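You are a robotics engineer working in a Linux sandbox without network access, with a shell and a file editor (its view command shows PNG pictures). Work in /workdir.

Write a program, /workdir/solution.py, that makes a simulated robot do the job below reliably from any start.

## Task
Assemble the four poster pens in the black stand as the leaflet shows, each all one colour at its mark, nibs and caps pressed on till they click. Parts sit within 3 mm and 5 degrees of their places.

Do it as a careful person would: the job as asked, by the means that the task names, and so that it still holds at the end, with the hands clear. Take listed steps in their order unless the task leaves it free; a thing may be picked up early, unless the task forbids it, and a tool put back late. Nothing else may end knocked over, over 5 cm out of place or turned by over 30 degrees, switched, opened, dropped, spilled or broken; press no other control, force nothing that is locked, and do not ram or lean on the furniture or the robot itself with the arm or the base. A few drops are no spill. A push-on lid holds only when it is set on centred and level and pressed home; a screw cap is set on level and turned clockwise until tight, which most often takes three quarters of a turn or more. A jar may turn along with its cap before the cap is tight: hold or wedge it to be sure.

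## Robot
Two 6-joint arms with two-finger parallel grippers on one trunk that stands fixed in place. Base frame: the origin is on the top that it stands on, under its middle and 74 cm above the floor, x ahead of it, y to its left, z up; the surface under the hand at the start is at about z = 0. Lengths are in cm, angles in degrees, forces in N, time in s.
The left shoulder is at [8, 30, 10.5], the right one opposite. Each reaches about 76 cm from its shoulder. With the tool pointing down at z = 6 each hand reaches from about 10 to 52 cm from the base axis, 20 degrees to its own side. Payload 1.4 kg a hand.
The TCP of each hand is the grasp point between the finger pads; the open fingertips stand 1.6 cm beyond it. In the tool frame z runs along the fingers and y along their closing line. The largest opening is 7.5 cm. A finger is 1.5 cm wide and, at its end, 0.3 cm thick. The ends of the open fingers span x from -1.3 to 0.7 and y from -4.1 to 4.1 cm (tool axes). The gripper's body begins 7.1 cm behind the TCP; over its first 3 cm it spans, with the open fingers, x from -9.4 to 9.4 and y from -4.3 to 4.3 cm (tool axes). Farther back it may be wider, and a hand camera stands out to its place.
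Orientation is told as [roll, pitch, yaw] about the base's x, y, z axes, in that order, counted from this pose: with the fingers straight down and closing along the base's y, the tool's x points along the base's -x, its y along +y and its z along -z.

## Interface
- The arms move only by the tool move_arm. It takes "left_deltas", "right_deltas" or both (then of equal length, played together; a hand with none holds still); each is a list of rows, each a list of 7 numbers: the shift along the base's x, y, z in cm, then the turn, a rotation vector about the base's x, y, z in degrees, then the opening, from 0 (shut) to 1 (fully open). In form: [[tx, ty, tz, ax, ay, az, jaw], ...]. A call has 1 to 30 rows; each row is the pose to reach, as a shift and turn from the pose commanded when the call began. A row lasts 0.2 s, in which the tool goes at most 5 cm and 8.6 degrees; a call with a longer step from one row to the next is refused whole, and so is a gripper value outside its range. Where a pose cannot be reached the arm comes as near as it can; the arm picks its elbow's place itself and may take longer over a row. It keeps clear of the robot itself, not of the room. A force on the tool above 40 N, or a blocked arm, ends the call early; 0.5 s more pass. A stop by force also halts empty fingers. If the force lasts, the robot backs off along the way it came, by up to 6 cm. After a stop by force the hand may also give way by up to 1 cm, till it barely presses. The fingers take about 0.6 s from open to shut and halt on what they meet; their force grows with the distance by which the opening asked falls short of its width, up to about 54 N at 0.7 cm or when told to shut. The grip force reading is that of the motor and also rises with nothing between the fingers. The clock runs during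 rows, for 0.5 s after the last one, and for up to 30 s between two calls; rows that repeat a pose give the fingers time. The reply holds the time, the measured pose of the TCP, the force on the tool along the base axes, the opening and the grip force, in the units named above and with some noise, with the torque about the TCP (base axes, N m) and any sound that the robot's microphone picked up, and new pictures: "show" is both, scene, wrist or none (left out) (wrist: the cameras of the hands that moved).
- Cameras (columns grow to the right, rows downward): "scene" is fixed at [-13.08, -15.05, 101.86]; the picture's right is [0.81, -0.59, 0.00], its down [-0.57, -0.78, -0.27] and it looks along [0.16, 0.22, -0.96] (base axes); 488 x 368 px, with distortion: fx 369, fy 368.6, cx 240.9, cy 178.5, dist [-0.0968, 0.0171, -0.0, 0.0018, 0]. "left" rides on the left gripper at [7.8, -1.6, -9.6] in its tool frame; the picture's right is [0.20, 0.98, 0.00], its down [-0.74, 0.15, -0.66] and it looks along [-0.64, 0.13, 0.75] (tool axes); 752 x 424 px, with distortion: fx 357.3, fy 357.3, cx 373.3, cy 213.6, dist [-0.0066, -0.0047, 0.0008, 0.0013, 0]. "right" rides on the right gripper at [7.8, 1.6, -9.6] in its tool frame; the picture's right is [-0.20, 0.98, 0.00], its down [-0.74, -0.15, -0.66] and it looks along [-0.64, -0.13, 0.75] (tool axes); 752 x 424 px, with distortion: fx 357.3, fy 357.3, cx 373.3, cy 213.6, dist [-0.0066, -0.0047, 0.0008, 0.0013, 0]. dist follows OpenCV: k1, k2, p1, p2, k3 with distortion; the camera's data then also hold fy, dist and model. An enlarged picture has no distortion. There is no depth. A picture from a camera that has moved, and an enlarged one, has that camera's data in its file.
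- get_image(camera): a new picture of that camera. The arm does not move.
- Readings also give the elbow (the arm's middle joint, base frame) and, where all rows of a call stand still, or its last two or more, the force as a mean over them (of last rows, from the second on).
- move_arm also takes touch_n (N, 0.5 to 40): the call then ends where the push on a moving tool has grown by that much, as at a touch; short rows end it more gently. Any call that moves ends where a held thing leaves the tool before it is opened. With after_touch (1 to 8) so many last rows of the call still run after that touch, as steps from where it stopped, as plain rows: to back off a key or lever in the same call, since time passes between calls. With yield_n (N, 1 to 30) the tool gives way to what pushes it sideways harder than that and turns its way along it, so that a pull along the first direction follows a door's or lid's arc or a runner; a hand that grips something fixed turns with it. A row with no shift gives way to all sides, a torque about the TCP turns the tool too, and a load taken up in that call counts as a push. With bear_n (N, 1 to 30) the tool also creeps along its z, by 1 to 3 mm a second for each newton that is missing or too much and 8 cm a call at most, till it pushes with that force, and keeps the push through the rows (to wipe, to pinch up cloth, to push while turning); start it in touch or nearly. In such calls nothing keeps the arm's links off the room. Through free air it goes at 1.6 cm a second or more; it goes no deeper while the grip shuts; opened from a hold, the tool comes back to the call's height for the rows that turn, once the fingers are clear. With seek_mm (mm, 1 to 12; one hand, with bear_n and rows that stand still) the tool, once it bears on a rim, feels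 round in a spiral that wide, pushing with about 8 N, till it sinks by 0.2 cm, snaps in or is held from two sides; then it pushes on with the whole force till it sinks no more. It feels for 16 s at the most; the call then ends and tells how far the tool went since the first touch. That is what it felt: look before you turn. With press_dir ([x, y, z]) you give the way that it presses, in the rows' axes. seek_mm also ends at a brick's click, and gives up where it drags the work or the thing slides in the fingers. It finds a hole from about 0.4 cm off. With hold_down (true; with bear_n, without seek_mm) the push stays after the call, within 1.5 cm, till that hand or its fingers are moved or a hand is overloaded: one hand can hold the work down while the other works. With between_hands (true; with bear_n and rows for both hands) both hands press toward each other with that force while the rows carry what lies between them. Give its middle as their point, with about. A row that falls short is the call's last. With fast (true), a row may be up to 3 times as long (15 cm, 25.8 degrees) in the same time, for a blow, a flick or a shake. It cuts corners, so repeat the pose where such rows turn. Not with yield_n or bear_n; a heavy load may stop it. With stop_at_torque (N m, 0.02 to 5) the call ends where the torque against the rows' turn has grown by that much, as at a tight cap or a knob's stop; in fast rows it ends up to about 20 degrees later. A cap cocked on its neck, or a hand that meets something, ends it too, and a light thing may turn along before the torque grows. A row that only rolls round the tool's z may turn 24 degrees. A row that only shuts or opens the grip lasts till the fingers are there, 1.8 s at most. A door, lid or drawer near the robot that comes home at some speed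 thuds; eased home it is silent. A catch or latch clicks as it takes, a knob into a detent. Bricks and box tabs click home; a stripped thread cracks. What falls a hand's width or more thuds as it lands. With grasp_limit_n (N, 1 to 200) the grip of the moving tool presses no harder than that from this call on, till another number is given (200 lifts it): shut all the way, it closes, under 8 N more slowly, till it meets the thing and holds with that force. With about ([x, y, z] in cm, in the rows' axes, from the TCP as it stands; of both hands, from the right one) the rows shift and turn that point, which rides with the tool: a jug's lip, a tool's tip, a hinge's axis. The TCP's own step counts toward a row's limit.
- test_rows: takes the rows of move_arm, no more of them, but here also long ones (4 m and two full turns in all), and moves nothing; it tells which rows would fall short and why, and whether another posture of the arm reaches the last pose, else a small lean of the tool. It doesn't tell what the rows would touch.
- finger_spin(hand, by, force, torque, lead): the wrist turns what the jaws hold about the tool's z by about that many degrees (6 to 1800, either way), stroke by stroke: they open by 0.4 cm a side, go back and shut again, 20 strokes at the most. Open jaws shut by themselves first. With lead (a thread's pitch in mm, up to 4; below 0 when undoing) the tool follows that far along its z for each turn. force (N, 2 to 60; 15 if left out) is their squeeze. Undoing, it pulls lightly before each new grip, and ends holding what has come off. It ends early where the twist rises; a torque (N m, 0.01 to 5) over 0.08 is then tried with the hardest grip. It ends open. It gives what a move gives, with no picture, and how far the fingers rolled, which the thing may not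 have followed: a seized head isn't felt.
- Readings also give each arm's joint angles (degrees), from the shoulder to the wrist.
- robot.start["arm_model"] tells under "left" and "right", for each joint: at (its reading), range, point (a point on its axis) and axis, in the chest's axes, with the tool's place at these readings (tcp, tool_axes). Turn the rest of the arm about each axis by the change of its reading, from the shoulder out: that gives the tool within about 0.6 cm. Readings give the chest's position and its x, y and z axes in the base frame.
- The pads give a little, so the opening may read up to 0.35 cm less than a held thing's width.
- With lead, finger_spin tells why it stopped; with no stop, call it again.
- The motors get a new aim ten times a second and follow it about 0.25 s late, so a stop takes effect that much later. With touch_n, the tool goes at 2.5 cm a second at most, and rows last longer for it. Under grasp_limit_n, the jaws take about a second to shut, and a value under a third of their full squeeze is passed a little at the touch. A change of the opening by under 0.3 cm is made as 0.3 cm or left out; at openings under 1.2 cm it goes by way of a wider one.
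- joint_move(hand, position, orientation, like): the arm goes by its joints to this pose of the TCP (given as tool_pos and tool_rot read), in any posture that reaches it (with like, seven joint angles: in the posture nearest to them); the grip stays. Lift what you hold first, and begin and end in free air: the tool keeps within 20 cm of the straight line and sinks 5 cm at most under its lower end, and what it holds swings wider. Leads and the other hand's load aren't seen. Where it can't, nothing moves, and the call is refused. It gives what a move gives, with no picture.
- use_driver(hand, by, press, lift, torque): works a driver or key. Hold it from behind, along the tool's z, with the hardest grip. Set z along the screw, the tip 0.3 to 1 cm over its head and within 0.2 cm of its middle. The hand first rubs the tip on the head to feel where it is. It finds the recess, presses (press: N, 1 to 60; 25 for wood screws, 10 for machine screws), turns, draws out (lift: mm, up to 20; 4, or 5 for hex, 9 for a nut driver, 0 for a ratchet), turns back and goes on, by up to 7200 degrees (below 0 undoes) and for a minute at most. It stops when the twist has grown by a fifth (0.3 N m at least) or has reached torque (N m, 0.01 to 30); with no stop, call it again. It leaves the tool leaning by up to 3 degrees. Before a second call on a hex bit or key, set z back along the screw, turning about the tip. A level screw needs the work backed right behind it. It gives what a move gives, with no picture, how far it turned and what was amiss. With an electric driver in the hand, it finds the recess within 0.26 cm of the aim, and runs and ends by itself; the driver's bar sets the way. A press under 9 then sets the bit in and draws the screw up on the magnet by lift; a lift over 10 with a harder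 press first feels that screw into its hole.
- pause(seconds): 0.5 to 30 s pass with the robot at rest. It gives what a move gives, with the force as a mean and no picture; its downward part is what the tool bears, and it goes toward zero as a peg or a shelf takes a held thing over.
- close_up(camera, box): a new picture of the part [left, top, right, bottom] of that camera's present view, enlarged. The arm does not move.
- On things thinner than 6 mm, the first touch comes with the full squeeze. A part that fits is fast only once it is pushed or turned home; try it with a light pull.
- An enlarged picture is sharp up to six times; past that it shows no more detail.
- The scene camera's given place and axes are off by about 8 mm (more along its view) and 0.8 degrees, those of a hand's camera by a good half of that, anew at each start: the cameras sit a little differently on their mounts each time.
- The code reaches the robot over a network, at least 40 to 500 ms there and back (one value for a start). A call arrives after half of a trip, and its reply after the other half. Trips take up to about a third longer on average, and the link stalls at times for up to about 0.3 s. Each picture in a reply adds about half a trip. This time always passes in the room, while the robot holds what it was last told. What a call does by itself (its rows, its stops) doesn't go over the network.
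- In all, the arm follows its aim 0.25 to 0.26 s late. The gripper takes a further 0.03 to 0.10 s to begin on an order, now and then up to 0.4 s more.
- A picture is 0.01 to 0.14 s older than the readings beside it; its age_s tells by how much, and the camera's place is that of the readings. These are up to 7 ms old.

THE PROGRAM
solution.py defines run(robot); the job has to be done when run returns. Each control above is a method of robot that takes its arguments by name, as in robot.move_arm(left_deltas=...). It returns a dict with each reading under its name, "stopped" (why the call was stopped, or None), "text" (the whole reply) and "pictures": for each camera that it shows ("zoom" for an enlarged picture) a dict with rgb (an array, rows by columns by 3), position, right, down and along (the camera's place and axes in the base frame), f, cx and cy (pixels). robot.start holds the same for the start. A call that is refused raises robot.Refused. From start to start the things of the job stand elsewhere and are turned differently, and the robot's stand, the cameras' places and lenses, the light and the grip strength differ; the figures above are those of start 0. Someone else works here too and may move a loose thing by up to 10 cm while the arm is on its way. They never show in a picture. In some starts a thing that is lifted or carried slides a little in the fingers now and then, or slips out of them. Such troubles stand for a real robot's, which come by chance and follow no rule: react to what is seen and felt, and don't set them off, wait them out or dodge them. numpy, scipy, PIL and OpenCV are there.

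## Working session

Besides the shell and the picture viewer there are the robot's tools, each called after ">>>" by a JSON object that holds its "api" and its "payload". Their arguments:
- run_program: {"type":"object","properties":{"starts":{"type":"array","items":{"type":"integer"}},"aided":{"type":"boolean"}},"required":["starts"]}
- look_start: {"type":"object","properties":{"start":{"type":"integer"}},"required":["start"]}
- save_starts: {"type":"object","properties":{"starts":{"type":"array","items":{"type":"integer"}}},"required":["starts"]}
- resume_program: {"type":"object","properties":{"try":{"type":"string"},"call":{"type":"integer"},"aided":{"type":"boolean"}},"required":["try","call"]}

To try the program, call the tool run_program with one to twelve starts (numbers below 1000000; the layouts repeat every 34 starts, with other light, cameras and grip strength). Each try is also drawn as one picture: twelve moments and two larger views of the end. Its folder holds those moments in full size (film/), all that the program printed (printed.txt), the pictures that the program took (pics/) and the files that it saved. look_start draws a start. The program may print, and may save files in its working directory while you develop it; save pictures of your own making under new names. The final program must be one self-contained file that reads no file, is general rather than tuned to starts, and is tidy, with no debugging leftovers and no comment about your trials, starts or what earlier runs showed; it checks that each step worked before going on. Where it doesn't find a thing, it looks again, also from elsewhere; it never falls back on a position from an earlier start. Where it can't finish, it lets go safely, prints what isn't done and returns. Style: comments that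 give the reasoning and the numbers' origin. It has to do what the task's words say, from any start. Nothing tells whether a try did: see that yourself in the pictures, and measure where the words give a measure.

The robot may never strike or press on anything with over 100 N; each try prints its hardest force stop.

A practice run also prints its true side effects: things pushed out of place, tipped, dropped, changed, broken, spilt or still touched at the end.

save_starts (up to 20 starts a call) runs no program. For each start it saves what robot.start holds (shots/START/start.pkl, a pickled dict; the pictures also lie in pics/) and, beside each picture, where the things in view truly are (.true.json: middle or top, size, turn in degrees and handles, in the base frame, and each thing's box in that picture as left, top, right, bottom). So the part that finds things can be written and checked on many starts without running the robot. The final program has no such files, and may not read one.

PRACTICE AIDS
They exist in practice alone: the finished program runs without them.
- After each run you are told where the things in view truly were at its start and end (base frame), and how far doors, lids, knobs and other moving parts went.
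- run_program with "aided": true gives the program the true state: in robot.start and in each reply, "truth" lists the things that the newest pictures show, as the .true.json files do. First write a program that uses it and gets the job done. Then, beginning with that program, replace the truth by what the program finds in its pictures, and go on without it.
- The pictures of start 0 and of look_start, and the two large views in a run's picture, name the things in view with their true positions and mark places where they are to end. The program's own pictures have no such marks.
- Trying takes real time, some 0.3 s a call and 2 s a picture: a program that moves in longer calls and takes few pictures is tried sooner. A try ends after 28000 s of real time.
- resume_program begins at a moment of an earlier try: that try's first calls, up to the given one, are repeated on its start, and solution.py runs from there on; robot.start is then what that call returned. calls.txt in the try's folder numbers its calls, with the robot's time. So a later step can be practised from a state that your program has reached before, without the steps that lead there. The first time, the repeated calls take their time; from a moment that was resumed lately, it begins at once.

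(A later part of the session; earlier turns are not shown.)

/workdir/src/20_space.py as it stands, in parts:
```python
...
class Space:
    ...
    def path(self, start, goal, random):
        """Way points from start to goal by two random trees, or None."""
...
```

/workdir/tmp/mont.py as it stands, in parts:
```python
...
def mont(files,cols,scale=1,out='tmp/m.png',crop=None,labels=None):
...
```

```bash
cd /workdir && cat src/10_geom.py src/20_space.py
```

```text
import itertools

import cv2
import numpy as np
from scipy.optimize import least_squares
from scipy.spatial.transform import Rotation

# ------------------------------------------------------------------------------------------------
# Poses (4 x 4 matrices; cm and degrees throughout)
# ------------------------------------------------------------------------------------------------

X, Y, Z = np.eye(3)


def pose(rotation=np.eye(3), place=(0, 0, 0)):
    rotation, place = np.asarray(rotation, float), np.asarray(place, float)
    out = np.zeros(np.broadcast_shapes(rotation.shape[:-2], place.shape[:-1]) + (4, 4))
    out[..., :3, :3], out[..., :3, 3], out[..., 3, 3] = rotation, place, 1
    return out


def shift(place):
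    return pose(place=place)


def turn(axis, degrees):
    """Pose(s) turned about the coordinate axis 0, 1 or 2."""
    angle = np.radians(degrees)
    out = np.zeros(np.shape(angle) + (4, 4)) + np.eye(4)
    i, j = (axis + 1) % 3, (axis + 2) % 3
    out[..., i, i] = out[..., j, j] = np.cos(angle)
    out[..., j, i], out[..., i, j] = np.sin(angle), -np.sin(angle)
    return out


def inverse(a):
    return np.linalg.inv(a)


def carry(a, points):
    """Points (n x 3) taken through the pose(s) a."""
    return np.asarray(points, float) @ np.swapaxes(a[..., :3, :3], -1, -2) + a[..., None, :3, 3]


def twist(six):
    """The pose of a shift and a rotation vector."""
    six = np.asarray(six, float)
    return pose(Rotation.from_rotvec(six[..., 3:], degrees=True).as_matrix(), six[..., :3])


def untwist(a):
    return np.concatenate([a[..., :3, 3], Rotation.from_matrix(a[..., :3, :3]).as_rotvec(degrees=True)], -1)


def step_between(a, b):
    """Shift and turn, both in base axes, that lead from pose a to pose b."""
    return untwist(pose(b[..., :3, :3] @ np.swapaxes(a[..., :3, :3], -1, -2), b[..., :3, 3] - a[..., :3, 3]))


def stepped(a, six):
    """The pose a after such a shift and turn."""
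    move = twist(six)
    return pose(move[..., :3, :3] @ a[..., :3, :3], a[..., :3, 3] + move[..., :3, 3])


def length(v):
    return np.linalg.norm(v, axis=-1)


def unit(v):
    return v / np.maximum(length(v), 1e-12)[..., None]


def angle_between(u, v):
    return np.degrees(np.arccos(np.clip((unit(u) * unit(v)).sum(-1), -1, 1)))


def along(axis, place):
    """A pose at place whose z is the given axis and whose y is level."""
    axis = unit(np.asarray(axis, float))
    heading = np.degrees(np.arctan2(axis[..., 1], axis[..., 0]))
    return shift(place) @ turn(2, heading) @ turn(1, angle_between(axis, Z))


def grid(*axes):
    return np.stack(np.meshgrid(*axes, indexing="ij"), -1).reshape(-1, len(axes)).astype(float)


# ------------------------------------------------------------------------------------------------
# The arms' kinematics. Lengths and ranges are those of robot.start["arm_model"], with the joints
# counted alike for both arms: heading, shoulder, elbow, wrist pitch, wrist side tilt, roll.
# ------------------------------------------------------------------------------------------------

SIDES = {"left": 1, "right": -1}
FINGERS_DOWN = pose(np.diag([-1.0, 1.0, -1.0]))
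UPPER_ARM, FOREARM, WRIST = 26.4, np.hypot(24.5, 6.0), 7.4
FOREARM_BEND = np.degrees(np.arctan2(6.0, 24.5))
WRIST_TO_TCP = np.array([4.4, 0, 16.63])
# The wrist's side tilt stays 10 degrees short of its range, where it is singular; the heading keeps
# the arms off what is behind the robot.
JOINT_RANGE = np.array([[-125, 125], [-60, 100], [25, 175], [-88, 88], [-78, 78], [-118, 118]], float)
# Servo stiffness in N cm per degree: 80 and 10 N m/rad, measured by pressing on the table.
STIFFNESS = np.radians([8000, 8000, 8000, 1000, 1000, 1000])


def links(side, q):
    """The frames after each of the six joints, and the tool's frame."""
    q = np.asarray(q, float)
    heading = shift([6, 30 * SIDES[side], 10.5]) @ turn(2, q[..., 0])
    shoulder = heading @ shift([2, 0, 0]) @ turn(1, q[..., 1])
    elbow = shoulder @ shift([0, 0, UPPER_ARM]) @ turn(1, q[..., 2] - FOREARM_BEND)
    pitch = elbow @ shift([0, 0, FOREARM]) @ turn(1, q[..., 3] + FOREARM_BEND - 180)
    tilt = pitch @ shift([0, 0, -WRIST]) @ turn(0, q[..., 4])
    roll = tilt @ turn(2, q[..., 5])
    return heading, shoulder, elbow, pitch, tilt, roll, roll @ FINGERS_DOWN @ shift(WRIST_TO_TCP)


def forward(side, q):
    return links(side, q)[-1]


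def backward(side, tool):
    """Joint angles for the tool pose(s); NaN where it is out of reach."""
    wrist = tool[..., :3, 3] - tool[..., :3, :3] @ WRIST_TO_TCP - [6, 30 * SIDES[side], 10.5]
    heading = np.degrees(np.arctan2(wrist[..., 1], wrist[..., 0]))
    m = turn(2, -heading) @ tool @ FINGERS_DOWN
    pitch = np.arctan2(m[..., 0, 2], m[..., 2, 2]) + np.pi
    out = np.hypot(wrist[..., 0], wrist[..., 1]) - 2 - WRIST * np.sin(pitch)
    up = wrist[..., 2] - WRIST * np.cos(pitch)
    cosine = (out**2 + up**2 - UPPER_ARM**2 - FOREARM**2) / (2 * UPPER_ARM * FOREARM)
    bend = np.arccos(np.where(abs(cosine) < 1, cosine, np.nan))
    shoulder = np.arctan2(out, up) - np.arctan2(FOREARM * np.sin(bend), UPPER_ARM + FOREARM * np.cos(bend))
    elbow = bend + np.radians(FOREARM_BEND)
    angles = [np.radians(heading), shoulder, elbow, pitch - shoulder - elbow,
              -np.arcsin(np.clip(m[..., 1, 2], -1, 1)), np.arctan2(m[..., 1, 0], m[..., 1, 1])]
    return np.degrees(np.stack(angles, -1))


def joint_room(q):
    """Degrees left to the nearest end of a joint's range."""
    return np.nan_to_num(np.minimum(q - JOINT_RANGE[:, 0], JOINT_RANGE[:, 1] - q), nan=-99).min(-1)


def torques(side, q, point, force):
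    """The joint torques (N cm) with which the arm exerts this force at this point."""
    frames = links(side, q)
    return np.stack([(f[..., :3, axis] * np.cross(point - f[..., :3, 3], force)).sum(-1)
                     for f, axis in zip(frames, (2, 1, 1, 1, 0, 2))], -1)


# ------------------------------------------------------------------------------------------------
# Clearance and path planning. The arm is a cloud of balls (x, y, z, radius); the room is boxes and
# rods with a signed distance. The hand's shape was measured in pictures of it from the side.
# ------------------------------------------------------------------------------------------------

FINGER_FRONT = 0.6  # tool x of the fingers' straight edge, on the camera's side
FINGER_Z = np.array([1.6, 1.45, 1.0, 0.0, -1.0, -1.5, -2.0, -3.0, -4.0, -5.0, -5.3, -6.2])
FINGER_BACK = np.array([-0.65, -0.8, -1.2, -2.05, -3.0, -3.45, -3.9, -4.95, -6.3, -8.7, -9.5, -9.5])
FINGER_THICK = np.array([0.2, 0.29, 0.38, 0.55, 0.72, 0.88, 1.09, 1.5, 1.91, 2.32, 2.45, 2.45])
FULL_OPENING = 7.5


def finger_at(z):
    """Back edge and thickness of a finger at the tool's z."""
    return np.interp(-z, -FINGER_Z, FINGER_BACK), np.interp(-z, -FINGER_Z, FINGER_THICK)


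def ball_chain(start, end, radius, count):
    return np.c_[np.linspace(start, end, count), np.full(count, radius)]


def hand_balls(side, opening):
    balls = []
    for z in (1.6, 1.0, 0.3, -0.5, -1.4, -2.3, -3.2, -4.2, -5.2, -6.2):
        back, thick = finger_at(z)
        across = np.linspace(back, FINGER_FRONT, int((FINGER_FRONT - back) / (0.9 if z > -2 else 1.6)) + 2)
        depths = (0, thick) if z > -4.5 else (thick,)
        balls += [(x, s * (opening / 2 + d), z, 0) for x in across for s in (-1, 1) for d in depths]
    rail = np.c_[grid([-8.3, -6.3, -4.4, -2.5, -0.8], [-3.3, -1.1, 1.1, 3.3], [-7.3]), np.full(20, 1.2)]
    camera = np.array([8.7, -1.8 * SIDES[side], -10.8])
    return np.vstack([balls, rail, ball_chain([-4.4, 0, -10], [-4.4, 0, -19], 3.1, 5),
                      ball_chain([-8, 0, -9.5], [-8, 0, -10], 2.0, 1),
                      ball_chain([-1, 0, -12.4], camera, 0.9, 7), ball_chain(camera, camera, 2.0, 1)])


LINK_BALLS = {1: ball_chain([0, 0, 13], [0, 0, UPPER_ARM], 3.6, 5),
              2: np.vstack([ball_chain([-4, 0, 0], [0, 0, FOREARM], 3.6, 8), [[-1, 0, 0, 5.5]]]),
              3: np.array([[6.5, 0, -WRIST, 3.6], [3, 0, -3, 3.6]])}


def arm_balls(side, q, hand):
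    """Centres and radii of all balls of an arm; those of the hand come first."""
    frames = links(side, q)
    sets = [(frames[-1], hand)] + [(frames[k], balls) for k, balls in LINK_BALLS.items()]
    return (np.concatenate([carry(frame, balls[:, :3]) for frame, balls in sets], -2),
            np.concatenate([balls[:, 3] for _, balls in sets]))


class Box:
    def __init__(self, middle, size, margin=0.0):
        self.into, self.half, self.margin = inverse(middle), np.asarray(size) / 2, margin
        self.middle, self.span = middle[:3, 3], length(self.half) + margin

    def distance(self, points):
        out = abs(points @ self.into[:3, :3].T + self.into[:3, 3]) - self.half
        return length(np.maximum(out, 0)) + np.minimum(out.max(-1), 0) - self.margin


class Rod:
    """A cylinder with flat ends."""

    def __init__(self, start, end, radius):
        start, end = np.asarray(start, float), np.asarray(end, float)
        self.middle, self.axis, self.half = (start + end) / 2, unit(end - start), length(end - start) / 2
        self.radius, self.span = radius, np.hypot(self.half, radius)

    def distance(self, points):
        offset = points - self.middle
        lengthwise = offset @ self.axis
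        across = np.sqrt(np.maximum((offset**2).sum(-1) - lengthwise**2, 0)) - self.radius
        beyond = abs(lengthwise) - self.half
        return np.hypot(np.maximum(across, 0), np.maximum(beyond, 0)) + np.minimum(np.maximum(across, beyond), 0)


def robot_body():
    """The mast, which leans back, and the arms' feet."""
    solids = [Rod([0, 0, 0], [0, 0, 9], 5.0), Rod([0, 0, 8], [-22, 0, 85], 3.2)]
    for y in (30, -30):
        solids += [Box(shift([5.6, y, 0.2]), (8, 20.5, 0.6)), Rod([6, y, 0], [6, y, 14], 4.6)]
    return solids


class Space:
    """Clearance of one arm, with a given opening and load, among fixed solids."""

    FAR = 3.0  # more clearance than this is of no interest

    def __init__(self, side, opening, solids, load=np.zeros((0, 4))):
        self.side, self.solids = side, solids
        self.hand = np.vstack([hand_balls(side, opening), load])

    def clearance(self, q, table=True):
        q = np.atleast_2d(q)
        room = np.full(len(q), -9.0)
        valid = np.flatnonzero(joint_room(q) > 0)
        for first in range(0, len(valid), 200):
            chunk = valid[first:first + 200]
            room[chunk] = self._clearance(q[chunk], table)
        return room

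    def _clearance(self, q, table):
        centres, radii = arm_balls(self.side, q, self.hand)
        centres = centres.astype(np.float32)
        gaps = centres[..., 2] - radii
        if not table:  # the fingertips may come down to the table; the rest keeps its distance
            gaps[:, :len(self.hand)][:, self.hand[:, 2] > 0] = self.FAR
        low, high = (centres - radii[:, None]).min(1), (centres + radii[:, None]).max(1)
        hand_low, hand_high = centres[:, :len(self.hand)].min(1) - 3.1, centres[:, :len(self.hand)].max(1) + 3.1
        room = np.minimum(gaps.min(1), self.FAR)
        for solid in self.solids:
            for part, (a, b) in ((slice(len(self.hand)), (hand_low, hand_high)),
                                 (slice(len(self.hand), None), (low, high))):
                near = length(solid.middle - np.clip(solid.middle, a, b)) < solid.span + room
                if near.any():
                    gap = (solid.distance(centres[near, part]) - radii[part]).min(1)
                    room[near] = np.minimum(room[near], gap)
        # The hand against its own upper arm.
        upper = carry(inverse(links(self.side, q)[1]), centres[:, :len(self.hand)])
        own = Rod([0, 0, 0], [0, 0, UPPER_ARM], 4.2).distance(upper) - radii[:len(self.hand)]
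        return np.minimum(room, own.min(1))

    def sweep(self, a, b):
        """Joint poses from a to b, about a centimetre of the hand's travel apart."""
        travel = length((b - a) * [0.7, 0.7, 0.6, 0.45, 0.35, 0.22])
        return np.linspace(a, b, int(travel) + 2)

    def path(self, start, goal, random):
        """Way points from start to goal by two random trees, or None."""
        ends = np.array([start, goal])
        end_room = self.clearance(ends)

        def free(a, b):
            # 1.5 cm covers the arm's lag at speed; near a tight end, that end's clearance has to do.
            q = self.sweep(a, b)
            apart = abs(q[:, None] - ends).max(-1)
            need = np.minimum(1.5, (end_room - 0.1 + 0.08 * np.maximum(apart - 2, 0)).min(1))
            return all((self.clearance(q[k::4]) >= need[k::4]).all() for k in range(min(4, len(q))))

        def branch(tree, k):
            return [] if k < 0 else branch(tree, tree[k][1]) + [tree[k][0]]

        way = [start, goal] if free(start, goal) else None
        trees = [[(start, -1)], [(goal, -1)]]
        for count in range(0 if way else 500):
            mine, other = trees[count % 2], trees[1 - count % 2]
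            # Most ways lead over the things, so the samples lean towards a raised, bent-back arm.
            aim = ends[count % 2] + random.uniform(0, 1) * (ends[1 - count % 2] - ends[count % 2])
            aim = aim + ([0, -6, -14, -14, 0, 0] + random.normal(size=6) * 12) * random.uniform(0.3, 1.5 + count / 100)
            aim = np.clip(aim, JOINT_RANGE[:, 0] + 2, JOINT_RANGE[:, 1] - 2)
            k = int(np.argmin([length(node - aim) for node, _ in mine]))
            aim = mine[k][0] + (aim - mine[k][0]) * min(1, random.uniform(10, 60) / length(aim - mine[k][0]))
            if not free(mine[k][0], aim):
                continue
            mine.append((aim, k))
            j = int(np.argmin([length(node - aim) for node, _ in other]))
            if free(aim, other[j][0]):
                way = branch(mine, len(mine) - 1) + branch(other, j)[::-1]
                way = way[::-1] if count % 2 else way
                break
        k = 0
        while way and k < len(way) - 2:
            if free(way[k], way[k + 2]):
                del way[k + 1]
            else:
                k += 1
        return way
```

```bash
cd /workdir && cat src/30_view.py src/35_colour.py
```

```text
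# ------------------------------------------------------------------------------------------------
# Pictures, and fitting a known shape to their edges
# ------------------------------------------------------------------------------------------------

GAMMA = 2.2
COLOURS = ("red", "yellow", "green", "blue")


def nominal_mount(side):
    """The hand camera in the tool frame, as the robot's description gives it."""
    s = SIDES[side]
    axes = np.array([[0.203 * s, 0.979, 0], [-0.739, 0.153 * s, -0.657], [-0.643, 0.133 * s, 0.754]]).T
    return pose(Rotation.from_matrix(axes).as_matrix(), [7.82, -1.63 * s, -9.62])


class Lens:
    def __init__(self, picture):
        self.f = np.array([picture["f"], picture.get("fy", picture["f"])])
        self.centre = np.array([picture["cx"], picture["cy"]])
        self.dist = np.asarray(picture.get("dist", np.zeros(5)), float)
        self.size = np.array(picture["rgb"].shape[1::-1])

    def pixels(self, points):
        """Where points of the camera's frame appear; far outside if they are behind it."""
        xy = np.clip(points[..., :2] / np.maximum(points[..., 2:], 1e-3), -1.6, 1.6)
        if self.dist.any():
            k1, k2, p1, p2, k3 = self.dist
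            r2, cross = (xy**2).sum(-1, keepdims=True), 2 * xy[..., :1] * xy[..., 1:]
            xy = xy * (1 + r2 * (k1 + r2 * (k2 + r2 * k3))) + cross * [p1, p2] + (r2 + 2 * xy**2) * [p2, p1]
        return xy * self.f + self.centre

    def inside(self, px, border=2):
        return ((px >= border) & (px <= self.size - 1 - border)).all(-1)


def behind_hand(points, eye, opening, margin=0.12):
    """Which points of the tool frame the fingers or the rail hide from the camera at eye."""
    z = np.r_[np.linspace(1.6 + margin, -3, 24), -3.5, -4, -4.6, -5.3, -6.2]
    back, thick = finger_at(z)
    depth = np.maximum(points[..., 2:] - eye[2], 1e-6)
    share = (z - eye[2]) / depth
    x = eye[0] + share * (points[..., :1] - eye[0])
    y = abs(eye[1] + share * (points[..., 1:2] - eye[1])) - opening / 2
    solid = (x < FINGER_FRONT + margin) & (x > back - margin) & (y > -margin) & (y < thick + margin)
    solid[..., -1] |= (x[..., -1] < FINGER_FRONT - 2.6) & (y[..., -1] < 2.6)
    return (solid & (share < 1)).any(-1) | (points[..., 2] < -6)


class View(Lens):
    """A hand camera's picture with the arm's readings; its pose follows the arm's calibration."""

    def __init__(self, picture, arm):
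        super().__init__(picture)
        self.arm, self.q, self.opening = arm, arm.q.copy(), arm.opening
        self.rgb, self.white = picture["rgb"], arm.white
        self.zoom = self.f[0] / arm.lens.f[0]
        self._smooth = self._light = self._shares = None

    @property
    def tool(self):
        return self.arm.true_tool(self.q)

    @property
    def camera(self):
        return self.tool @ self.arm.mount

    @property
    def smooth(self):
        if self._smooth is None:
            self._smooth = cv2.GaussianBlur(self.rgb.astype(np.float32), (0, 0), 0.8)
        return self._smooth

    @property
    def light(self):
        """The picture in linear light, where blur spreads an edge evenly to both sides."""
        if self._light is None:
            self._light = cv2.GaussianBlur(np.float32(np.arange(256) ** GAMMA)[self.rgb], (0, 0), 0.8)
        return self._light

    def project(self, points):
        into = inverse(self.camera)
        return self.pixels(points @ into[:3, :3].T + into[:3, 3])

    def sees(self, points, solids=(), margin=0.12):
        """Which points are in the picture and hidden neither by the hand nor by these solids."""
        into = inverse(self.tool)
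        seen = self.inside(self.project(points))
        seen &= ~behind_hand(points @ into[:3, :3].T + into[:3, 3], self.arm.mount[:3, 3], self.opening, margin)
        return seen & ~in_shadow(points, self.camera[:3, 3], solids, margin)


def in_shadow(points, eye, solids, margin):
    """Which points have one of the solids between them and the eye (by marching along the rays)."""
    flat = points.reshape(-1, 3)
    hidden = np.zeros(len(flat), bool)
    way, far = unit(eye - flat), length(eye - flat)
    for solid in solids:
        closest = np.clip(((solid.middle - flat) * way).sum(-1), 0, far)
        near = np.flatnonzero(~hidden & (length(flat + way * closest[:, None] - solid.middle) < solid.span + margin))
        gone = np.maximum(closest[near] - solid.span, 3 * margin + 0.1)
        for _ in range(24):
            if not len(near):
                break
            gap = solid.distance(flat[near] + way[near] * gone[:, None])
            hidden[near[gap < margin]] = True
            gone = gone + np.maximum(gap, 0.15)
            on = (gap >= margin) & (gone < np.minimum(far[near], closest[near] + solid.span))
            near, gone = near[on], gone[on]
    return hidden.reshape(points.shape[:-1])


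def sample(image, px):
    """The image at sub-pixel places (any shape of n x m x 2, or n x 2)."""
    flat = px.reshape(-1, 2).astype(np.float32)
    padded = np.resize(flat, (len(flat) // 1000 + 1, 1000, 2))
    values = cv2.remap(image, padded, None, cv2.INTER_LINEAR, borderMode=cv2.BORDER_REPLICATE)
    return values.reshape((-1,) + image.shape[2:])[:len(flat)].reshape(px.shape[:-1] + image.shape[2:])


def find_edges(view, px, normal, reach, suits=None):
    """The best edge across each outline point: its offset in pixels and its weight (0 to 1).

    suits(inner, outer) rates the colours on the two sides of a candidate."""
    half = int(np.ceil(reach)) + 4
    offsets = np.arange(-half, half + 0.1, 0.5)
    places = px[:, None] + normal[:, None] * offsets[:, None]
    lengthwise = normal[:, None, ::-1] * [1.5, -1.5]
    light = sum(sample(view.light, places + k * lengthwise) for k in (-1, 0, 1)) / 3
    profile = light ** (1 / GAMMA)
    slope = length(profile[:, 2:] - profile[:, :-2])[:, 4:-4]
    offsets, inner, outer = offsets[5:-5], profile[:, :-10], profile[:, 10:]
    # Contrast counts against the brightness, so that edges in the shade are found too.
    contrast = slope / (8 + 0.06 * length(profile[:, 5:-5]))
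    merit = contrast / (contrast + 0.5) * (1 if suits is None else suits(inner, outer))
    peak = (slope >= np.roll(slope, 1, 1)) & (slope >= np.roll(slope, -1, 1)) & (abs(offsets) <= reach)
    best = np.argmax(merit * peak * np.exp(-0.5 * (offsets / reach) ** 2), 1)
    rows = np.arange(len(px))
    close = abs(offsets - offsets[best, None]) <= 2.5
    rise = (light[:, 2:] - light[:, :-2])[:, 4:-4]
    slope = (rise * unit(rise[rows, best, None])).sum(-1) * close
    share = np.maximum(slope - 0.6 * slope.max(1, keepdims=True), 0) + 1e-9 * close
    weight = (merit * peak)[rows, best]
    return (share * offsets).sum(1) / share.sum(1), np.clip((weight - 0.12) / 0.45, 0, 1)


class Fit:
    """A fitted pose, its covariance (in its own axes) and the share of its outline that was found."""

    def __init__(self, at, covariance, found, count):
        self.pose, self.covariance, self.found, self.count = at, covariance, found, count


def fit_outline(views, outline, start, spread, reach, prior=None):
    """Moves a pose till the outline lies on the pictures' edges.

    outline(view, pose) gives the visible edge points, their tangents and outward directions (all
    in the shape's frame), and a colour test. spread is how far (cm and degrees, own axes) the pose
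    may be from prior; reach is how far the edges may be at first, in cm."""
    at, prior = start, start if prior is None else prior
    stiffness = np.diag(1 / np.asarray(spread, float) ** 2)
    information, found, count = stiffness, 0.0, 0
    for shrink in (1, 1, 0.6, 0.35, 0.2, 0.1, 0):
        rows, misses, weights, windows = [], [], [], []
        for view in views:
            points, tangents, outward, suits = outline(view, at)
            if not len(points):
                continue
            into = inverse(view.camera) @ at
            px = view.pixels(carry(into, points))
            normal = unit(view.pixels(carry(into, points + 0.01 * tangents)) - px)[:, ::-1] * [1, -1]
            normal *= np.sign(((view.pixels(carry(into, points + 0.01 * outward)) - px) * normal).sum(1))[:, None]
            window = np.clip(shrink * reach * view.f[0] / np.median(carry(into, points)[:, 2]), 2.0, 45)
            miss, weight = find_edges(view, px, normal, window, suits)
            nudged = view.pixels(carry(into @ twist(0.001 * np.eye(6)), points))
            rows.append((((nudged - px) * normal).sum(-1) / 0.001).T)
            misses.append(miss), weights.append(weight), windows.append(np.full(len(px), window))
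        if not rows:
            break
        rows, misses, weights, windows = map(np.concatenate, (rows, misses, weights, windows))
        drift, move = untwist(inverse(prior) @ at), np.zeros(6)
        for scale in (1, 0.5, 0.3, 0.25, 0.25):
            left = misses - rows @ move
            # Neighbouring edge points share their errors, so each counts as if good to 1.5 pixels.
            trust = weights / (1 + (left / (scale * windows + 0.2)) ** 2) ** 2 / 1.5**2
            information = (rows.T * trust) @ rows + stiffness
            move = np.linalg.solve(information, (rows.T * trust) @ misses - stiffness @ drift)
        at = at @ twist(move)
        found, count = np.mean((abs(misses - rows @ move) < 1.2) & (weights > 0.15)), len(misses)
    return Fit(at, np.linalg.inv(information), found, count)


# Hue (degrees), its tolerance and the least saturation of the four colours once the light's cast is
# taken out. Yellow needs the most saturation, to tell it from the wooden racks (hue 30, 0.2 to 0.5).
HUES = np.array([0, 50, 130, 220])
HUE_TOLERANCE = np.array([17, 14, 28, 24])
LEAST_SATURATION = np.array([0.42, 0.52, 0.33, 0.33])


def ramp(value, low, high):
    return np.clip((value - low) / (high - low), 0, 1)


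def white_of(rgb):
    """The light's colour: the table and the leaflet are grey and fill most of any picture."""
    pixels = rgb[::6, ::6].reshape(-1, 3).astype(float)
    top, low = pixels.max(1), pixels.min(1)
    grey = (top > 70) & (top < 245) & (low > 0.62 * top)
    return np.median(pixels[grey] / top[grey, None], 0) if grey.sum() > 300 else None


def colour_shares(rgb, white):
    """How well each pixel matches each of the four colours (last axis, 0 to 1)."""
    balanced = np.asarray(rgb, np.float32) / np.float32(white) / 255
    hsv = cv2.cvtColor(balanced.reshape(-1, 1, 3), cv2.COLOR_RGB2HSV).reshape(balanced.shape)
    off_hue = abs((hsv[..., :1] - HUES + 180) % 360 - 180) / HUE_TOLERANCE
    return (ramp(off_hue, 1.25, 0.75) * ramp(hsv[..., 1:2] - LEAST_SATURATION, -0.08, 0.08)
            * ramp(hsv[..., 2:] * hsv[..., 1:2], 0.035, 0.08)).astype(np.float32)


def shares_of(view):
    if view._shares is None:
        view._shares = colour_shares(view.smooth, view.white)
    return view._shares


def brighter_outside(inner, outer):
    return ramp(outer.sum(-1) / (inner.sum(-1) + 1), 1.0, 1.25)


def finger_outline(view, _at=None):
    """The fingers' outer edges and tips, in the tool frame."""
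    z = np.r_[np.linspace(1.4, 0, 12), np.linspace(-0.25, -4.8, 22)]
    points, tangents, outward = [], [], []
    for s in (-1, 1):
        edge, next_edge = (np.c_[np.full(len(z), FINGER_FRONT), s * (view.opening / 2 + finger_at(at)[1]), at]
                           for at in (z, z - 0.01))
        points += [edge, [[FINGER_FRONT - 0.08, s * (view.opening / 2 + y), 1.58] for y in (0.08, 0.11, 0.14, 0.17)]]
        tangents += [unit(next_edge - edge), [Y] * 4]
        outward += [[s * Y] * len(z), [Z] * 4]
    return np.vstack(points), np.vstack(tangents), np.vstack(outward), brighter_outside


def find_mount(views):
    """Where the camera sits on the hand (it is up to 1.3 cm off), from the fingers in its pictures."""
    shifts = grid(*[np.arange(-1.56, 1.6, 0.12)] * 3)
    score = np.zeros(len(shifts))
    for view in views:
        points, tangents, outward, _ = finger_outline(view)
        into = inverse(view.arm.mount)
        px = view.pixels(carry(into, points))
        normal = unit(view.pixels(carry(into, points + 0.01 * tangents)) - px)[:, ::-1] * [1, -1]
        normal *= np.sign(((view.pixels(carry(into, points + 0.01 * outward)) - px) * normal).sum(1))[:, None]
        light = cv2.GaussianBlur(np.log(view.smooth.max(-1) + 20), (0, 0), 1.8 * view.zoom)
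        slopes = np.dstack(np.gradient(light)[::-1]) * view.zoom
        moved = view.pixels(carry(into, points + shifts[:, None]))
        score += (np.clip((sample(slopes, moved) * normal).sum(-1), -0.04, 0.06) * view.inside(moved)).mean(1)
    tool = views[0].tool
    fit = fit_outline(views, finger_outline, tool @ shift(shifts[score.argmax()]), [0.5] * 3 + [0.3] * 3, 0.15, tool)
    return inverse(fit.pose) @ views[0].camera, fit.found


# ------------------------------------------------------------------------------------------------
# The stand. Its frame lies on the table under its middle, x along the row, the marks towards -y.
# The measures come from enlarged pictures of it.
# ------------------------------------------------------------------------------------------------

STAND_SIZE = np.array([20.0, 7.2, 3.7])
SLOT_X = np.array([-7.5, -2.5, 2.5, 7.5])
HOLE_Y, HOLE_RADIUS = 0.4, 0.94
MARK_Y, MARK_SIZE, MARK_TOP, MARK_UNDER = -2.2, np.array([2.8, 1.8]), 3.85, 3.75


def rectangle(middle, size, count):
    """Points along a level rectangle's sides, with tangents and outward directions."""
    outward = np.repeat([X, Y, -X, -Y], count, 0)
    tangents = np.cross(Z, outward)
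    lengthwise = np.tile(np.linspace(-0.88, 0.88, count), 4)[:, None]
    return middle + (outward + lengthwise * tangents) * np.r_[np.asarray(size) / 2, 0], tangents, outward


def circle(middle, radius, count):
    angles = 2 * np.pi * np.arange(count) / count
    outward = np.c_[np.cos(angles), np.sin(angles), np.zeros(count)]
    return middle + radius * outward, np.cross(Z, outward), outward


def stand_outline(solids=()):
    """solids: what may hide parts of the stand, in its frame."""

    def outline(view, at):
        eye = carry(inverse(at), view.camera[None, :3, 3])[0]
        pieces, kinds = [], []
        for colour, x in enumerate(SLOT_X):
            # The marks are thin plates: a side that faces the camera ends the patch at its foot.
            points, tangents, outward = rectangle([x, MARK_Y, MARK_TOP], MARK_SIZE, 9)
            points[((eye - points) * outward).sum(1) > 0, 2] = MARK_UNDER
            pieces += [(points, tangents, outward), circle([x, HOLE_Y, STAND_SIZE[2]], HOLE_RADIUS, 24)]
            kinds += [colour] * 36 + [-1] * 24
        points, tangents, outward = rectangle([0, 0, STAND_SIZE[2]], STAND_SIZE[:2], 24)
        points[((eye - points) * outward).sum(1) > 0, 2] = 0
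        pieces.append((points, tangents, outward))
        points, tangents, outward = (np.vstack(part) for part in zip(*pieces))
        seen = view.sees(carry(at, points)) & ~in_shadow(points, eye, solids, 0.25)
        kinds = np.array(kinds + [-1] * 96)[seen]

        def suits(inner, outer):
            rows = np.arange(len(kinds))
            own = colour_shares(inner, view.white)[rows, :, kinds] * ramp(inner.max(-1) / (outer.max(-1) + 1), 1, 1.3)
            return np.where(kinds[:, None] >= 0, own, brighter_outside(inner, outer))

        return points[seen], tangents[seen], outward[seen], suits

    return outline


def blobs(view, least=25):
    """For each colour, the middles and areas of its patches in the picture."""
    found = []
    for colour in range(4):
        _, _, stats, middles = cv2.connectedComponentsWithStats((shares_of(view)[..., colour] > 0.5).astype(np.uint8))
        big = [k for k in np.argsort(-stats[:, 4]) if k and stats[k, 4] >= least][:12]
        found.append(middles[big])
    return found


def on_plane(view, px, height):
    """The points at this height that lie behind these pixels (the slight distortion is ignored)."""
    rays = np.c_[(px - view.centre) / view.f, np.ones(len(px))] @ view.camera[:3, :3].T
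    eye = view.camera[:3, 3]
    return eye + rays * ((height - eye[2]) / np.minimum(rays[:, 2], -1e-3))[:, None]


def find_stand(view):
    """Looks for the stand anywhere in a picture, even before the arm is calibrated."""
    spots = [on_plane(view, px, MARK_TOP) for px in blobs(view)]
    on_mark = np.vstack([grid([x - 0.9, x, x + 0.9], [MARK_Y - 0.4, MARK_Y + 0.4], [0]) for x in SLOT_X])
    black = np.vstack([grid([-5, 0, 5], [MARK_Y, HOLE_Y, 2.4], [0]), grid(SLOT_X, [HOLE_Y, 2.4], [0])])
    grey = np.median(view.smooth.max(-1))
    best, best_score = None, 0.6
    for i, j in itertools.combinations(range(4), 2):
        for a, b in itertools.product(spots[i], spots[j]):
            # An arm that is 2 cm off in height makes things look up to a fifth larger or smaller.
            scale = length(b - a) / (SLOT_X[j] - SLOT_X[i])
            if not 0.78 < scale < 1.3:
                continue
            heading = turn(2, np.degrees(np.arctan2(*(b - a)[1::-1])))
            places = carry(shift(a) @ heading, scale * (np.vstack([on_mark, black]) - [SLOT_X[i], MARK_Y, 0]))
            seen, px = view.sees(places), view.project(places)
            match = sample(shares_of(view), px[:24])[np.arange(24), np.repeat(range(4), 6)] * seen[:24]
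            dark = ramp(sample(view.smooth, px[24:]).max(-1) / grey, 1.0, 0.8)[seen[24:]]
            score = match.sum() / max(seen[:24].sum(), 20) * dark.sum() / max(len(dark), 8)
            if score > best_score:
                # Undo the scale by sliding the stand along the line of sight.
                eye, middle = view.camera[:3, 3], carry(shift(a) @ heading, [[-scale * SLOT_X[i], -scale * MARK_Y, 0]])[0]
                best, best_score = shift(eye + (middle - eye) / scale - MARK_TOP * Z) @ heading, score
    if best is None:
        return None
    fit = fit_outline([view], stand_outline(), best, [1.5] * 3 + [5] * 3, 0.7)
    return fit if fit.found > 0.5 and fit.count > 120 else None
```

```bash
cd /workdir && cat src/40_arm.py dev/common.py dev/mk.sh dev/e3.py dev/fake.py dev/ana.py
```

```text
# ------------------------------------------------------------------------------------------------
# One arm: its readings, its calibration and its moves
# ------------------------------------------------------------------------------------------------

class Arm:
    def __init__(self, robot, side):
        self.robot, self.side = robot, side
        self.lens = Lens(robot.start["pictures"][side])
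        self.white = np.ones(3)
        self.mount, self.errors = nominal_mount(side), np.zeros(6)
        self.read(robot.start)
        self.command, self.jaw = self.q.copy(), self.opening

    def read(self, reply):
        turned = Rotation.from_euler("xyz", reply[self.side + "_tool_rot"], degrees=True).as_matrix()
        self.q = backward(self.side, pose(turned, reply[self.side + "_tool_pos"]) @ FINGERS_DOWN)
        self.opening = reply[self.side + "_gripper_width"]
        self.reply = reply

    def true_tool(self, q):
        return forward(self.side, q + self.errors)

    def joints_for(self, tool):
        return backward(self.side, tool) - self.errors

    @property
    def tool(self):
        return self.true_tool(self.q)

    def play(self, rows, jaw=None, **options):
        """Commands these joint poses, one every 0.2 s."""
        self.jaw = self.jaw if jaw is None else jaw
        for first in range(0, len(rows), 30):
            chunk = np.array(rows[first:first + 30])
            steps = step_between(forward(self.side, self.command), forward(self.side, chunk))
            deltas = np.c_[steps, np.full(len(chunk), np.clip(self.jaw / FULL_OPENING, 0, 1))].tolist()
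            reply = self.robot.move_arm(**{self.side + "_deltas": deltas}, **options)
            self.read(reply)
            self.command = chunk[-1]
            if reply["stopped"] or "out of reach" in reply["text"]:
                print([l for l in reply["text"].split("\n") if "reach" in l], reply["stopped"], chunk[-1])
                self.command = self.q.copy()
                return False
        return True

    def follow(self, way, speed=2.5):
        rows = []
        for a, b in zip(way, way[1:]):
            q = np.linspace(a, b, 20)
            steps = step_between(forward(self.side, q[:-1]), forward(self.side, q[1:]))
            count = int(19 * max(length(steps[:, :3]).max() / speed, length(steps[:, 3:]).max() / (2.8 * speed))) + 1
            rows += list(np.linspace(a, b, count + 1)[1:])
        return self.play(rows + rows[-1:])

    def look(self):
        picture = self.robot.get_image(camera=self.side)["pictures"][self.side]
        white = white_of(picture["rgb"])
        self.white = self.white if white is None else white
        return View(picture, self)

    def zoom(self, px, times):
        half = self.lens.size / 2 / times
        middle = np.clip(px, half, self.lens.size - half)
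        box = [int(v) for v in np.r_[middle - half, middle + half]]
        return View(self.robot.close_up(camera=self.side, box=box)["pictures"]["zoom"], self)


import pickle
np.set_printoptions(precision=2, suppress=True, linewidth=170)
def pack(v): return dict(rgb=cv2.imencode('.png',v.rgb)[1],f=v.f,centre=v.centre,dist=v.dist,q=v.q,opening=v.opening,side=v.arm.side,white=v.white)
def truth_solids(T):
    S=robot_body()
    for t in T:
        n=t['name']
        if 'size' not in t: continue
        c=np.array(t['centre']);P=shift(c)@turn(2,t['yaw'])
        if 'stand' in n: S.append(Box(P,t['size']));sy=c[1]
    s=0 if sy<19 and min(t['centre'][1] for t in T if 'barrel' in t['name'] and 'rack' not in t['name'])<36 else None
    ys=[t['centre'][1]-{'g':28,'r':33,'b':38,'y':43}[t['name'][0]] for t in T if t['name'].endswith('barrel')]
    s=round(np.median(ys)/10)*10
    S+=[Box(shift([19.2,35.7+s,5]),(9.5,19.5,10)),Box(shift([19,-11.5+s,2.7]),(9.5,19.5,5.4)),Box(shift([22,-10+s,1]),(26,36,2))]
    S+=[Box(shift([32.5,15+s,0])@turn(1,22)@shift([5,0,15]),(10,62,30)),Box(shift([44,-48+s,4]),(22,24,9)),Box(shift([62,-60+s,15]),(20,44,34))]
    return S,s
#!/bin/bash
cd /workdir; cat src/*.py dev/common.py "$@" > solution.py; python3 -m py_compile solution.py
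def run(robot):
    rnd=np.random.default_rng(1);T=robot.start['truth'];solids,s=truth_solids(T)
    st=[t for t in T if 'stand' in t['name']][0];C=np.array(st['centre'])+[0,0,1.9]
    arms={h:Arm(robot,h) for h in SIDES};out=dict(truth=T,fingers=[],views=[])
    for h,a in arms.items():
        V=[a.look()]
        for j in (4.5,1.5):
            a.play([a.command]*4,jaw=j);V.append(a.look())
        V.append(a.zoom([376,160],2.5))
        out['fingers'].append([pack(v) for v in V])
        a.mount,found=find_mount(V);print(h,untwist(inverse(nominal_mount(h))@a.mount),found)
    for h,a in arms.items():
        o=arms['left' if h=='right' else 'right'];c,r=arm_balls(o.side,o.q,hand_balls(o.side,2)[-16:])
        sp=Space(h,1.5,solids+[Box(shift(x),(0,0,0),y+2) for x,y in zip(c,r)])
        n=20000;az=rnd.uniform(-180,180,n);el=rnd.uniform(25,90,n);dist=rnd.uniform(18,42 if s<20 or h=='left' else 60,n)
        cam=shift(C)@turn(2,az)@turn(1,90+el)@turn(2,90+rnd.uniform(-50,50,n))@shift(np.c_[0*dist,0*dist,-dist])@turn(0,-rnd.uniform(10,18,n))
        q=a.joints_for(cam@inverse(a.mount));q=q[joint_room(q)>4][:1200];q=q[sp.clearance(q)>=2.9]
        print(h,len(q),q.min(0),q.max(0))
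        pick=[0];d=length(q-q[0])
        for k in range(19): pick.append(d.argmax());d=np.minimum(d,length(q-q[pick[-1]]))
        todo=list(q[pick]);home=a.command.copy()
        while todo:
            g=todo.pop(int(np.argmin([length(x-a.command) for x in todo])))
            way=sp.path(a.command,g,rnd)
            if way is None: print('no way');continue
            a.follow(way);v=a.look();V=[v];dd=length(v.camera[:3,3]-C)
            if dd>28: V.append(a.zoom(v.project(C),dd/20))
            out['views'].append(([pack(v) for v in V],a.command.copy(),way[-1]-way[-2]))
        way=sp.path(a.command,home,rnd)
        if way: a.follow(way)
    pickle.dump(out,open('cal.pkl','wb'))
import pickle,json
class Fake:
    """kinematic stand-in for the robot (no pictures of its own)"""
    Refused=RuntimeError
    def __init__(s,n):
        s.start=pickle.load(open(f'/workdir/shots/{n}/start.pkl','rb'));T={}
        for c in ('scene','left','right'):
            for t in json.load(open(f'/workdir/shots/{n}/pics/000_{c}.true.json'))['things']: T[t['name']]=t
        s.start['truth']=list(T.values());s.calls=0
    def move_arm(s,**k): s.calls+=1;return s.start
    def get_image(s,camera): return s.start
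    def close_up(s,camera,box): return dict(pictures=dict(zoom=s.start['pictures'][camera]))
import glob,sys,time,json
exec(''.join(open(f).read() for f in sorted(glob.glob('/workdir/src/*.py')))+open('/workdir/dev/common.py').read())
sys.path[:0]=['/workdir/tmp','/workdir/dev']
from mont import mont
import fake
def unpack(d,arms):
    a=arms[d['side']];a.q=d['q'];a.opening=d['opening'];a.white=d['white']
    return View(dict(rgb=cv2.imdecode(d['rgb'],1),f=d['f'][0],fy=d['f'][1],cx=d['centre'][0],cy=d['centre'][1],dist=d['dist']),a)
def draw(v,pts,im=None,col=(255,0,255)):
    im=v.rgb[...,::-1].copy() if im is None else im
    if len(pts):
      for u in v.project(pts): cv2.circle(im,tuple((u*16).round().astype(int)),14,col,-1,cv2.LINE_AA,4)
    return im
```

```bash
cd /workdir && ls runs runs/005_start17 runs/005_start17/pics runs/009_start17 runs/009_start17/film; cat tmp/t2.py tmp/t3.py tmp/mont.py; cat shots/0/pics/000_scene.true.json | head -80
```

```text
runs:
003_start9
004_start17
005_start17
006_start17
007_start17
008_start17
009_start17
009_start21
009_start4

runs/005_start17:
calls.txt
film
film.png
log.pkl
pics
printed.txt
solution.py

runs/005_start17/pics:
000_left.json
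000_left.png
000_right.json
000_right.png
000_scene.json
000_scene.png
005_right.json
005_right.png
006_zoom.json
006_zoom.png
007_zoom.json
007_zoom.png
009_right.json
009_right.png
010_zoom.json
010_zoom.png
014_right.json
014_right.png
015_zoom.json
015_zoom.png
017_left.json
017_left.png
018_right.json
018_right.png
019_zoom.json
019_zoom.png
020_zoom.json
020_zoom.png
023_left.json
023_left.png
024_right.json
024_right.png
025_zoom.json
025_zoom.png
026_zoom.json
026_zoom.png
028_left.json
028_left.png
029_right.json
029_right.png
030_zoom.json
030_zoom.png
031_zoom.json
031_zoom.png
034_right.json
034_right.png
036_left.json
036_left.png
037_zoom.json
037_zoom.png
039_left.json
039_left.png
041_zoom.json
041_zoom.png
043_left.json
043_left.png
044_zoom.json
044_zoom.png
046_left.json
046_left.png
047_zoom.json
047_zoom.png
050_left.json
050_left.png
051_zoom.json
051_zoom.png
053_left.json
053_left.png
054_zoom.json
054_zoom.png
056_left.json
056_left.png
058_zoom.json
058_zoom.png
060_left.json
060_left.png
062_zoom.json
062_zoom.png

runs/009_start17:
cal.pkl
calls.txt
film
film.png
pics
printed.txt
solution.py

runs/009_start17/film:
00_0s.png
01_13s.png
02_26s.png
03_39s.png
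04_55s.png
05_66s.png
06_84s.png
07_96s.png
08_113s.png
09_127s.png
10_144s.png
11_157s.png
exec(open('dev/ana.py').read())
ALL=pickle.load(open('tmp/obs.pkl','rb'))
def grav(side,q):
    f=links(side,q);pts=[(carry(f[1],[[0,0,13]])[0],1.5,2),(carry(f[2],[[-2,0,12]])[0],1.0,3),(carry(f[3],[[3,0,-6]])[0],.45,4),(carry(f[5],[[0,0,-6]])[0],1.0,6)]
    return sum(torques(side,q,p,np.array([0,0,9.81*m]))*(np.arange(6)<k) for p,m,k in pts)/100
for n,(S,obs) in ALL.items():
  for h in SIDES:
    O=[o for o in obs if o['side']==h];Q=np.array([o['q'] for o in O]);G=np.array([grav(h,q) for q in Q]);DQ=np.sign([o['dq'] for o in O])
    print(n,h,len(O),'sd',np.median([np.sqrt(np.diag(o['cov'])) for o in O],0))
    for name,use in [('off',0),('off+sag',1),('off+sag+signG',2),('off+sag+dir',3)]:
        def err(x):
            dq=x[:6]+(G*x[18:24] if use else 0)+(np.tanh(G*10)*x[24:30] if use==2 else DQ*x[24:30] if use==3 else 0)
            cam=forward(h,Q+dq)@O[0]['mount']@twist(x[6:12]);St=S@twist(x[12:18])
            return untwist(inverse(cam@np.array([o['cs'] for o in O]))@St)
        def res(x):
            e=err(x);return np.r_[np.concatenate([np.linalg.solve(np.linalg.cholesky(o['cov']+np.diag([.03,.03,.03,.1,.1,.1])**2),v) for o,v in zip(O,e)]),x[:6]/5,x[6:12]/[.1,.1,.1,.3,.3,.3],x[12:18]/[.1,.1,.05,.1,.1,.4],x[18:24]/2,x[24:]/1]
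        r=least_squares(res,np.zeros(30),loss='soft_l1',f_scale=2);x=r.x
        print('  %-14s'%name,'rms',np.sqrt((err(x)**2).mean(0)),'off',x[:6],*([x[18:24]] if use==1 else [x[24:]] if use else []))
        if use==1: print('        mount',x[6:12],'stand',x[12:18])
exec(open('dev/ana.py').read())
sets=[]
for n in (17,21,4):
    D=pickle.load(open(f'runs/009_start{n}/cal.pkl','rb'));arms={h:Arm(fake.Fake(n),h) for h in SIDES}
    for P,cmd,dq in D['views']:
        V=[unpack(d,arms) for d in P];f=find_stand(V[-1])
        if f is not None:
            f=fit_outline(V[-1:],stand_outline(),f.pose,[2]*3+[6]*3,0.15);V[-1]._shares=V[-1]._smooth=V[-1].rgb=None
            if f.found>.85: sets.append([V[-1],f.pose])
def setg(g):
    global STAND_SIZE,HOLE_Y,HOLE_RADIUS,MARK_Y,MARK_SIZE,MARK_TOP,MARK_UNDER
    STAND_SIZE=g[:3];HOLE_Y,HOLE_RADIUS,MARK_Y=g[3:6];MARK_SIZE=g[6:8];MARK_TOP,MARK_UNDER=g[2]+g[8:10]
g=np.array([20,7.2,3.7,.4,.94,-2.2,2.8,1.8,.14,.12])
for it in range(7):
    H=np.zeros((10,10));b=np.zeros(10);rs=[]
    for s in sets:
        v,at=s;setg(g);at=s[1]=fit_outline([v],stand_outline(),at,[2]*3+[6]*3,0.03).pose
        P,T,O,suits=stand_outline()(v,at);px=v.project(carry(at,P));n=unit(v.project(carry(at,P+.01*T))-px)[:,::-1]*[1,-1];n*=np.sign(((v.project(carry(at,P+.01*O))-px)*n).sum(1))[:,None]
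        m,w=find_edges(v,px,n,2.5,suits);J=[]
        try:
            for k in range(10):
                setg(g+1e-5*np.eye(10)[k]);J.append(((v.project(carry(at,stand_outline()(v,at)[0]))-px)*n).sum(1)/1e-5)
        except ValueError: continue
        for k in range(6): J.append(((v.project(carry(at@twist(1e-4*np.eye(6)[k]),P))-px)*n).sum(1)/1e-4)
        J=np.array(J).T;w=w/(1+(m/.7)**2)**2;A=(J.T*w)@J;c=(J.T*w)@m;K=A[:10,10:]@np.linalg.inv(A[10:,10:]);H+=A[:10,:10]-K@A[10:,:10];b+=c[:10]-K@c[10:];rs.append(np.median(abs(m)))
    g=g+np.linalg.solve(H,b);print(len(rs),np.round(g,3).tolist(),np.mean(rs))
import sys,cv2,numpy as np
def mont(files,cols,scale=1,out='tmp/m.png',crop=None,labels=None):
    ims=[]
    for i,f in enumerate(files):
        im=cv2.imread(f) if isinstance(f,str) else f
        if crop: im=im[crop[1]:crop[3],crop[0]:crop[2]]
        im=cv2.resize(im,None,fx=scale,fy=scale,interpolation=cv2.INTER_CUBIC if scale>1 else cv2.INTER_AREA)
        if labels: cv2.putText(im,str(labels[i]),(3,14),0,0.5,(255,0,255),1)
        ims.append(im)
    h=max(i.shape[0] for i in ims);w=max(i.shape[1] for i in ims)
    rows=(len(ims)+cols-1)//cols
    M=np.zeros((rows*h,cols*w,3),np.uint8)
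    for k,im in enumerate(ims):
        M[k//cols*h:k//cols*h+im.shape[0],k%cols*w:k%cols*w+im.shape[1]]=im
    cv2.imwrite(out,M)
{"time_s": 0.0, "things": [{"name": "iron pen stand", "centre": [18.3, 9.3, 1.9], "size": [20.0, 7.2, 3.8], "yaw": 6.0, "tilt": 0, "foot_top_z": [0.0, 3.8], "box": [240, 117, 308, 182]}, {"name": "red pen barrel", "centre": [22.2, 33.9, 5.2], "size": [1.8, 1.8, 9.2], "yaw": -84.0, "tilt": 0, "foot_top_z": [0.6, 9.8], "box": [231, 64, 237, 83]}, {"name": "yellow pen barrel", "centre": [21.1, 43.8, 5.2], "size": [1.8, 1.8, 9.2], "yaw": -84.0, "tilt": 0, "foot_top_z": [0.6, 9.8], "box": [210, 55, 216, 63]}, {"name": "yellow ink core", "centre": [17.6, 28.3, 4.6], "size": [1.2, 1.2, 7.9], "yaw": -84.0, "tilt": 0, "foot_top_z": [0.6, 8.5], "box": [231, 90, 235, 103]}, {"name": "green pen barrel", "centre": [22.8, 28.9, 5.2], "size": [1.8, 1.8, 9.2], "yaw": -84.0, "tilt": 0, "foot_top_z": [0.6, 9.8], "box": [243, 76, 250, 95]}, {"name": "blue pen barrel", "centre": [21.6, 38.8, 5.2], "size": [1.8, 1.8, 9.2], "yaw": -84.0, "tilt": 0, "foot_top_z": [0.6, 9.8], "box": [220, 53, 227, 73]}, {"name": "blue ink core", "centre": [17.0, 33.3, 4.6], "size": [1.2, 1.2, 7.9], "yaw": -84.0, "tilt": 0, "foot_top_z": [0.6, 8.5], "box": [219, 78, 224, 93]}, {"name": "red pen nib", "centre": [13.6, -22.1, 0.7], "size": [1.8, 1.8, 4.1], "yaw": -17.0, "tilt": 100, "foot_top_z": [-0.5, 2.0], "box": [323, 245, 337, 252]}, {"name": "red pen cap", "centre": [29.2, 3.5, 1.0], "size": [2.0, 2.0, 4.0], "yaw": 41.0, "tilt": 90, "foot_top_z": [-0.1, 2.1], "box": [307, 140, 323, 149]}, {"name": "yellow pen nib", "centre": [16.4, -9.0, 2.7], "size": [1.8, 1.8, 4.1], "yaw": -90.0, "tilt": 0, "foot_top_z": [0.6, 4.7], "box": [306, 200, 312, 207]}, {"name": "yellow pen cap", "centre":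 [21.6, -14.0, 3.4], "size": [2.0, 2.0, 4.0], "yaw": -90.0, "tilt": 0, "foot_top_z": [1.4, 5.4], "box": [331, 201, 342, 210]}, {"name": "green pen nib", "centre": [12.6, -3.4, 0.7], "size": [1.8, 1.8, 4.1], "yaw": 5.0, "tilt": 99, "foot_top_z": [-0.7, 2.1], "box": [277, 193, 292, 199]}, {"name": "green pen cap", "centre": [21.6, -19.0, 3.4], "size": [2.0, 2.0, 4.0], "yaw": -90.0, "tilt": 0, "foot_top_z": [1.4, 5.4], "box": [342, 215, 354, 225]}, {"name": "blue pen nib", "centre": [16.4, -14.0, 2.7], "size": [1.8, 1.8, 4.1], "yaw": -90.0, "tilt": 0, "foot_top_z": [0.6, 4.7], "box": [317, 215, 324, 221]}, {"name": "blue pen cap", "centre": [21.6, -9.0, 3.4], "size": [2.0, 2.0, 4.0], "yaw": -90.0, "tilt": 0, "foot_top_z": [1.4, 5.4], "box": [320, 186, 329, 196]}, {"name": "pen set leaflet", "centre": [42.5, 17.4, 13.3], "size": [42.0, 19.3, 26.5], "yaw": -85.0, "tilt": 0, "foot_top_z": [0.0, 26.5], "box": [251, -3, 421, 156]}]}
```

View /workdir/start0/pics/000_scene.png

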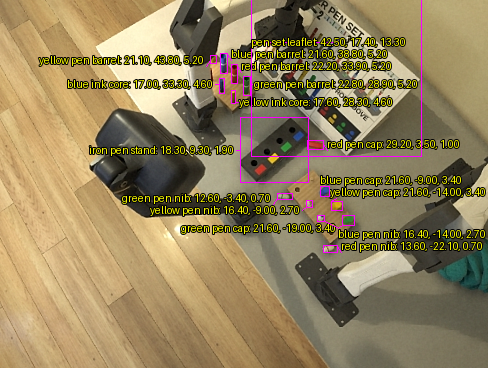

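```bash
cd /workdir && python3 -c "
import sys;sys.path.insert(0,'tmp')
from mont import mont
import glob
f=['runs/005_start17/pics/%s.png'%n for n in ('006_zoom','007_zoom','010_zoom','015_zoom','005_right','009_right')]
mont(f,2,1,'tmp/m1.png',labels=[x[-14:] for x in f])
f=sorted(glob.glob('runs/005_start17/pics/0[3-6]*_zoom.png'))[2:]
mont(f,3,0.66,'tmp/m2.png',labels=[x[-14:] for x in f])
"
```

```text
(no output)
```

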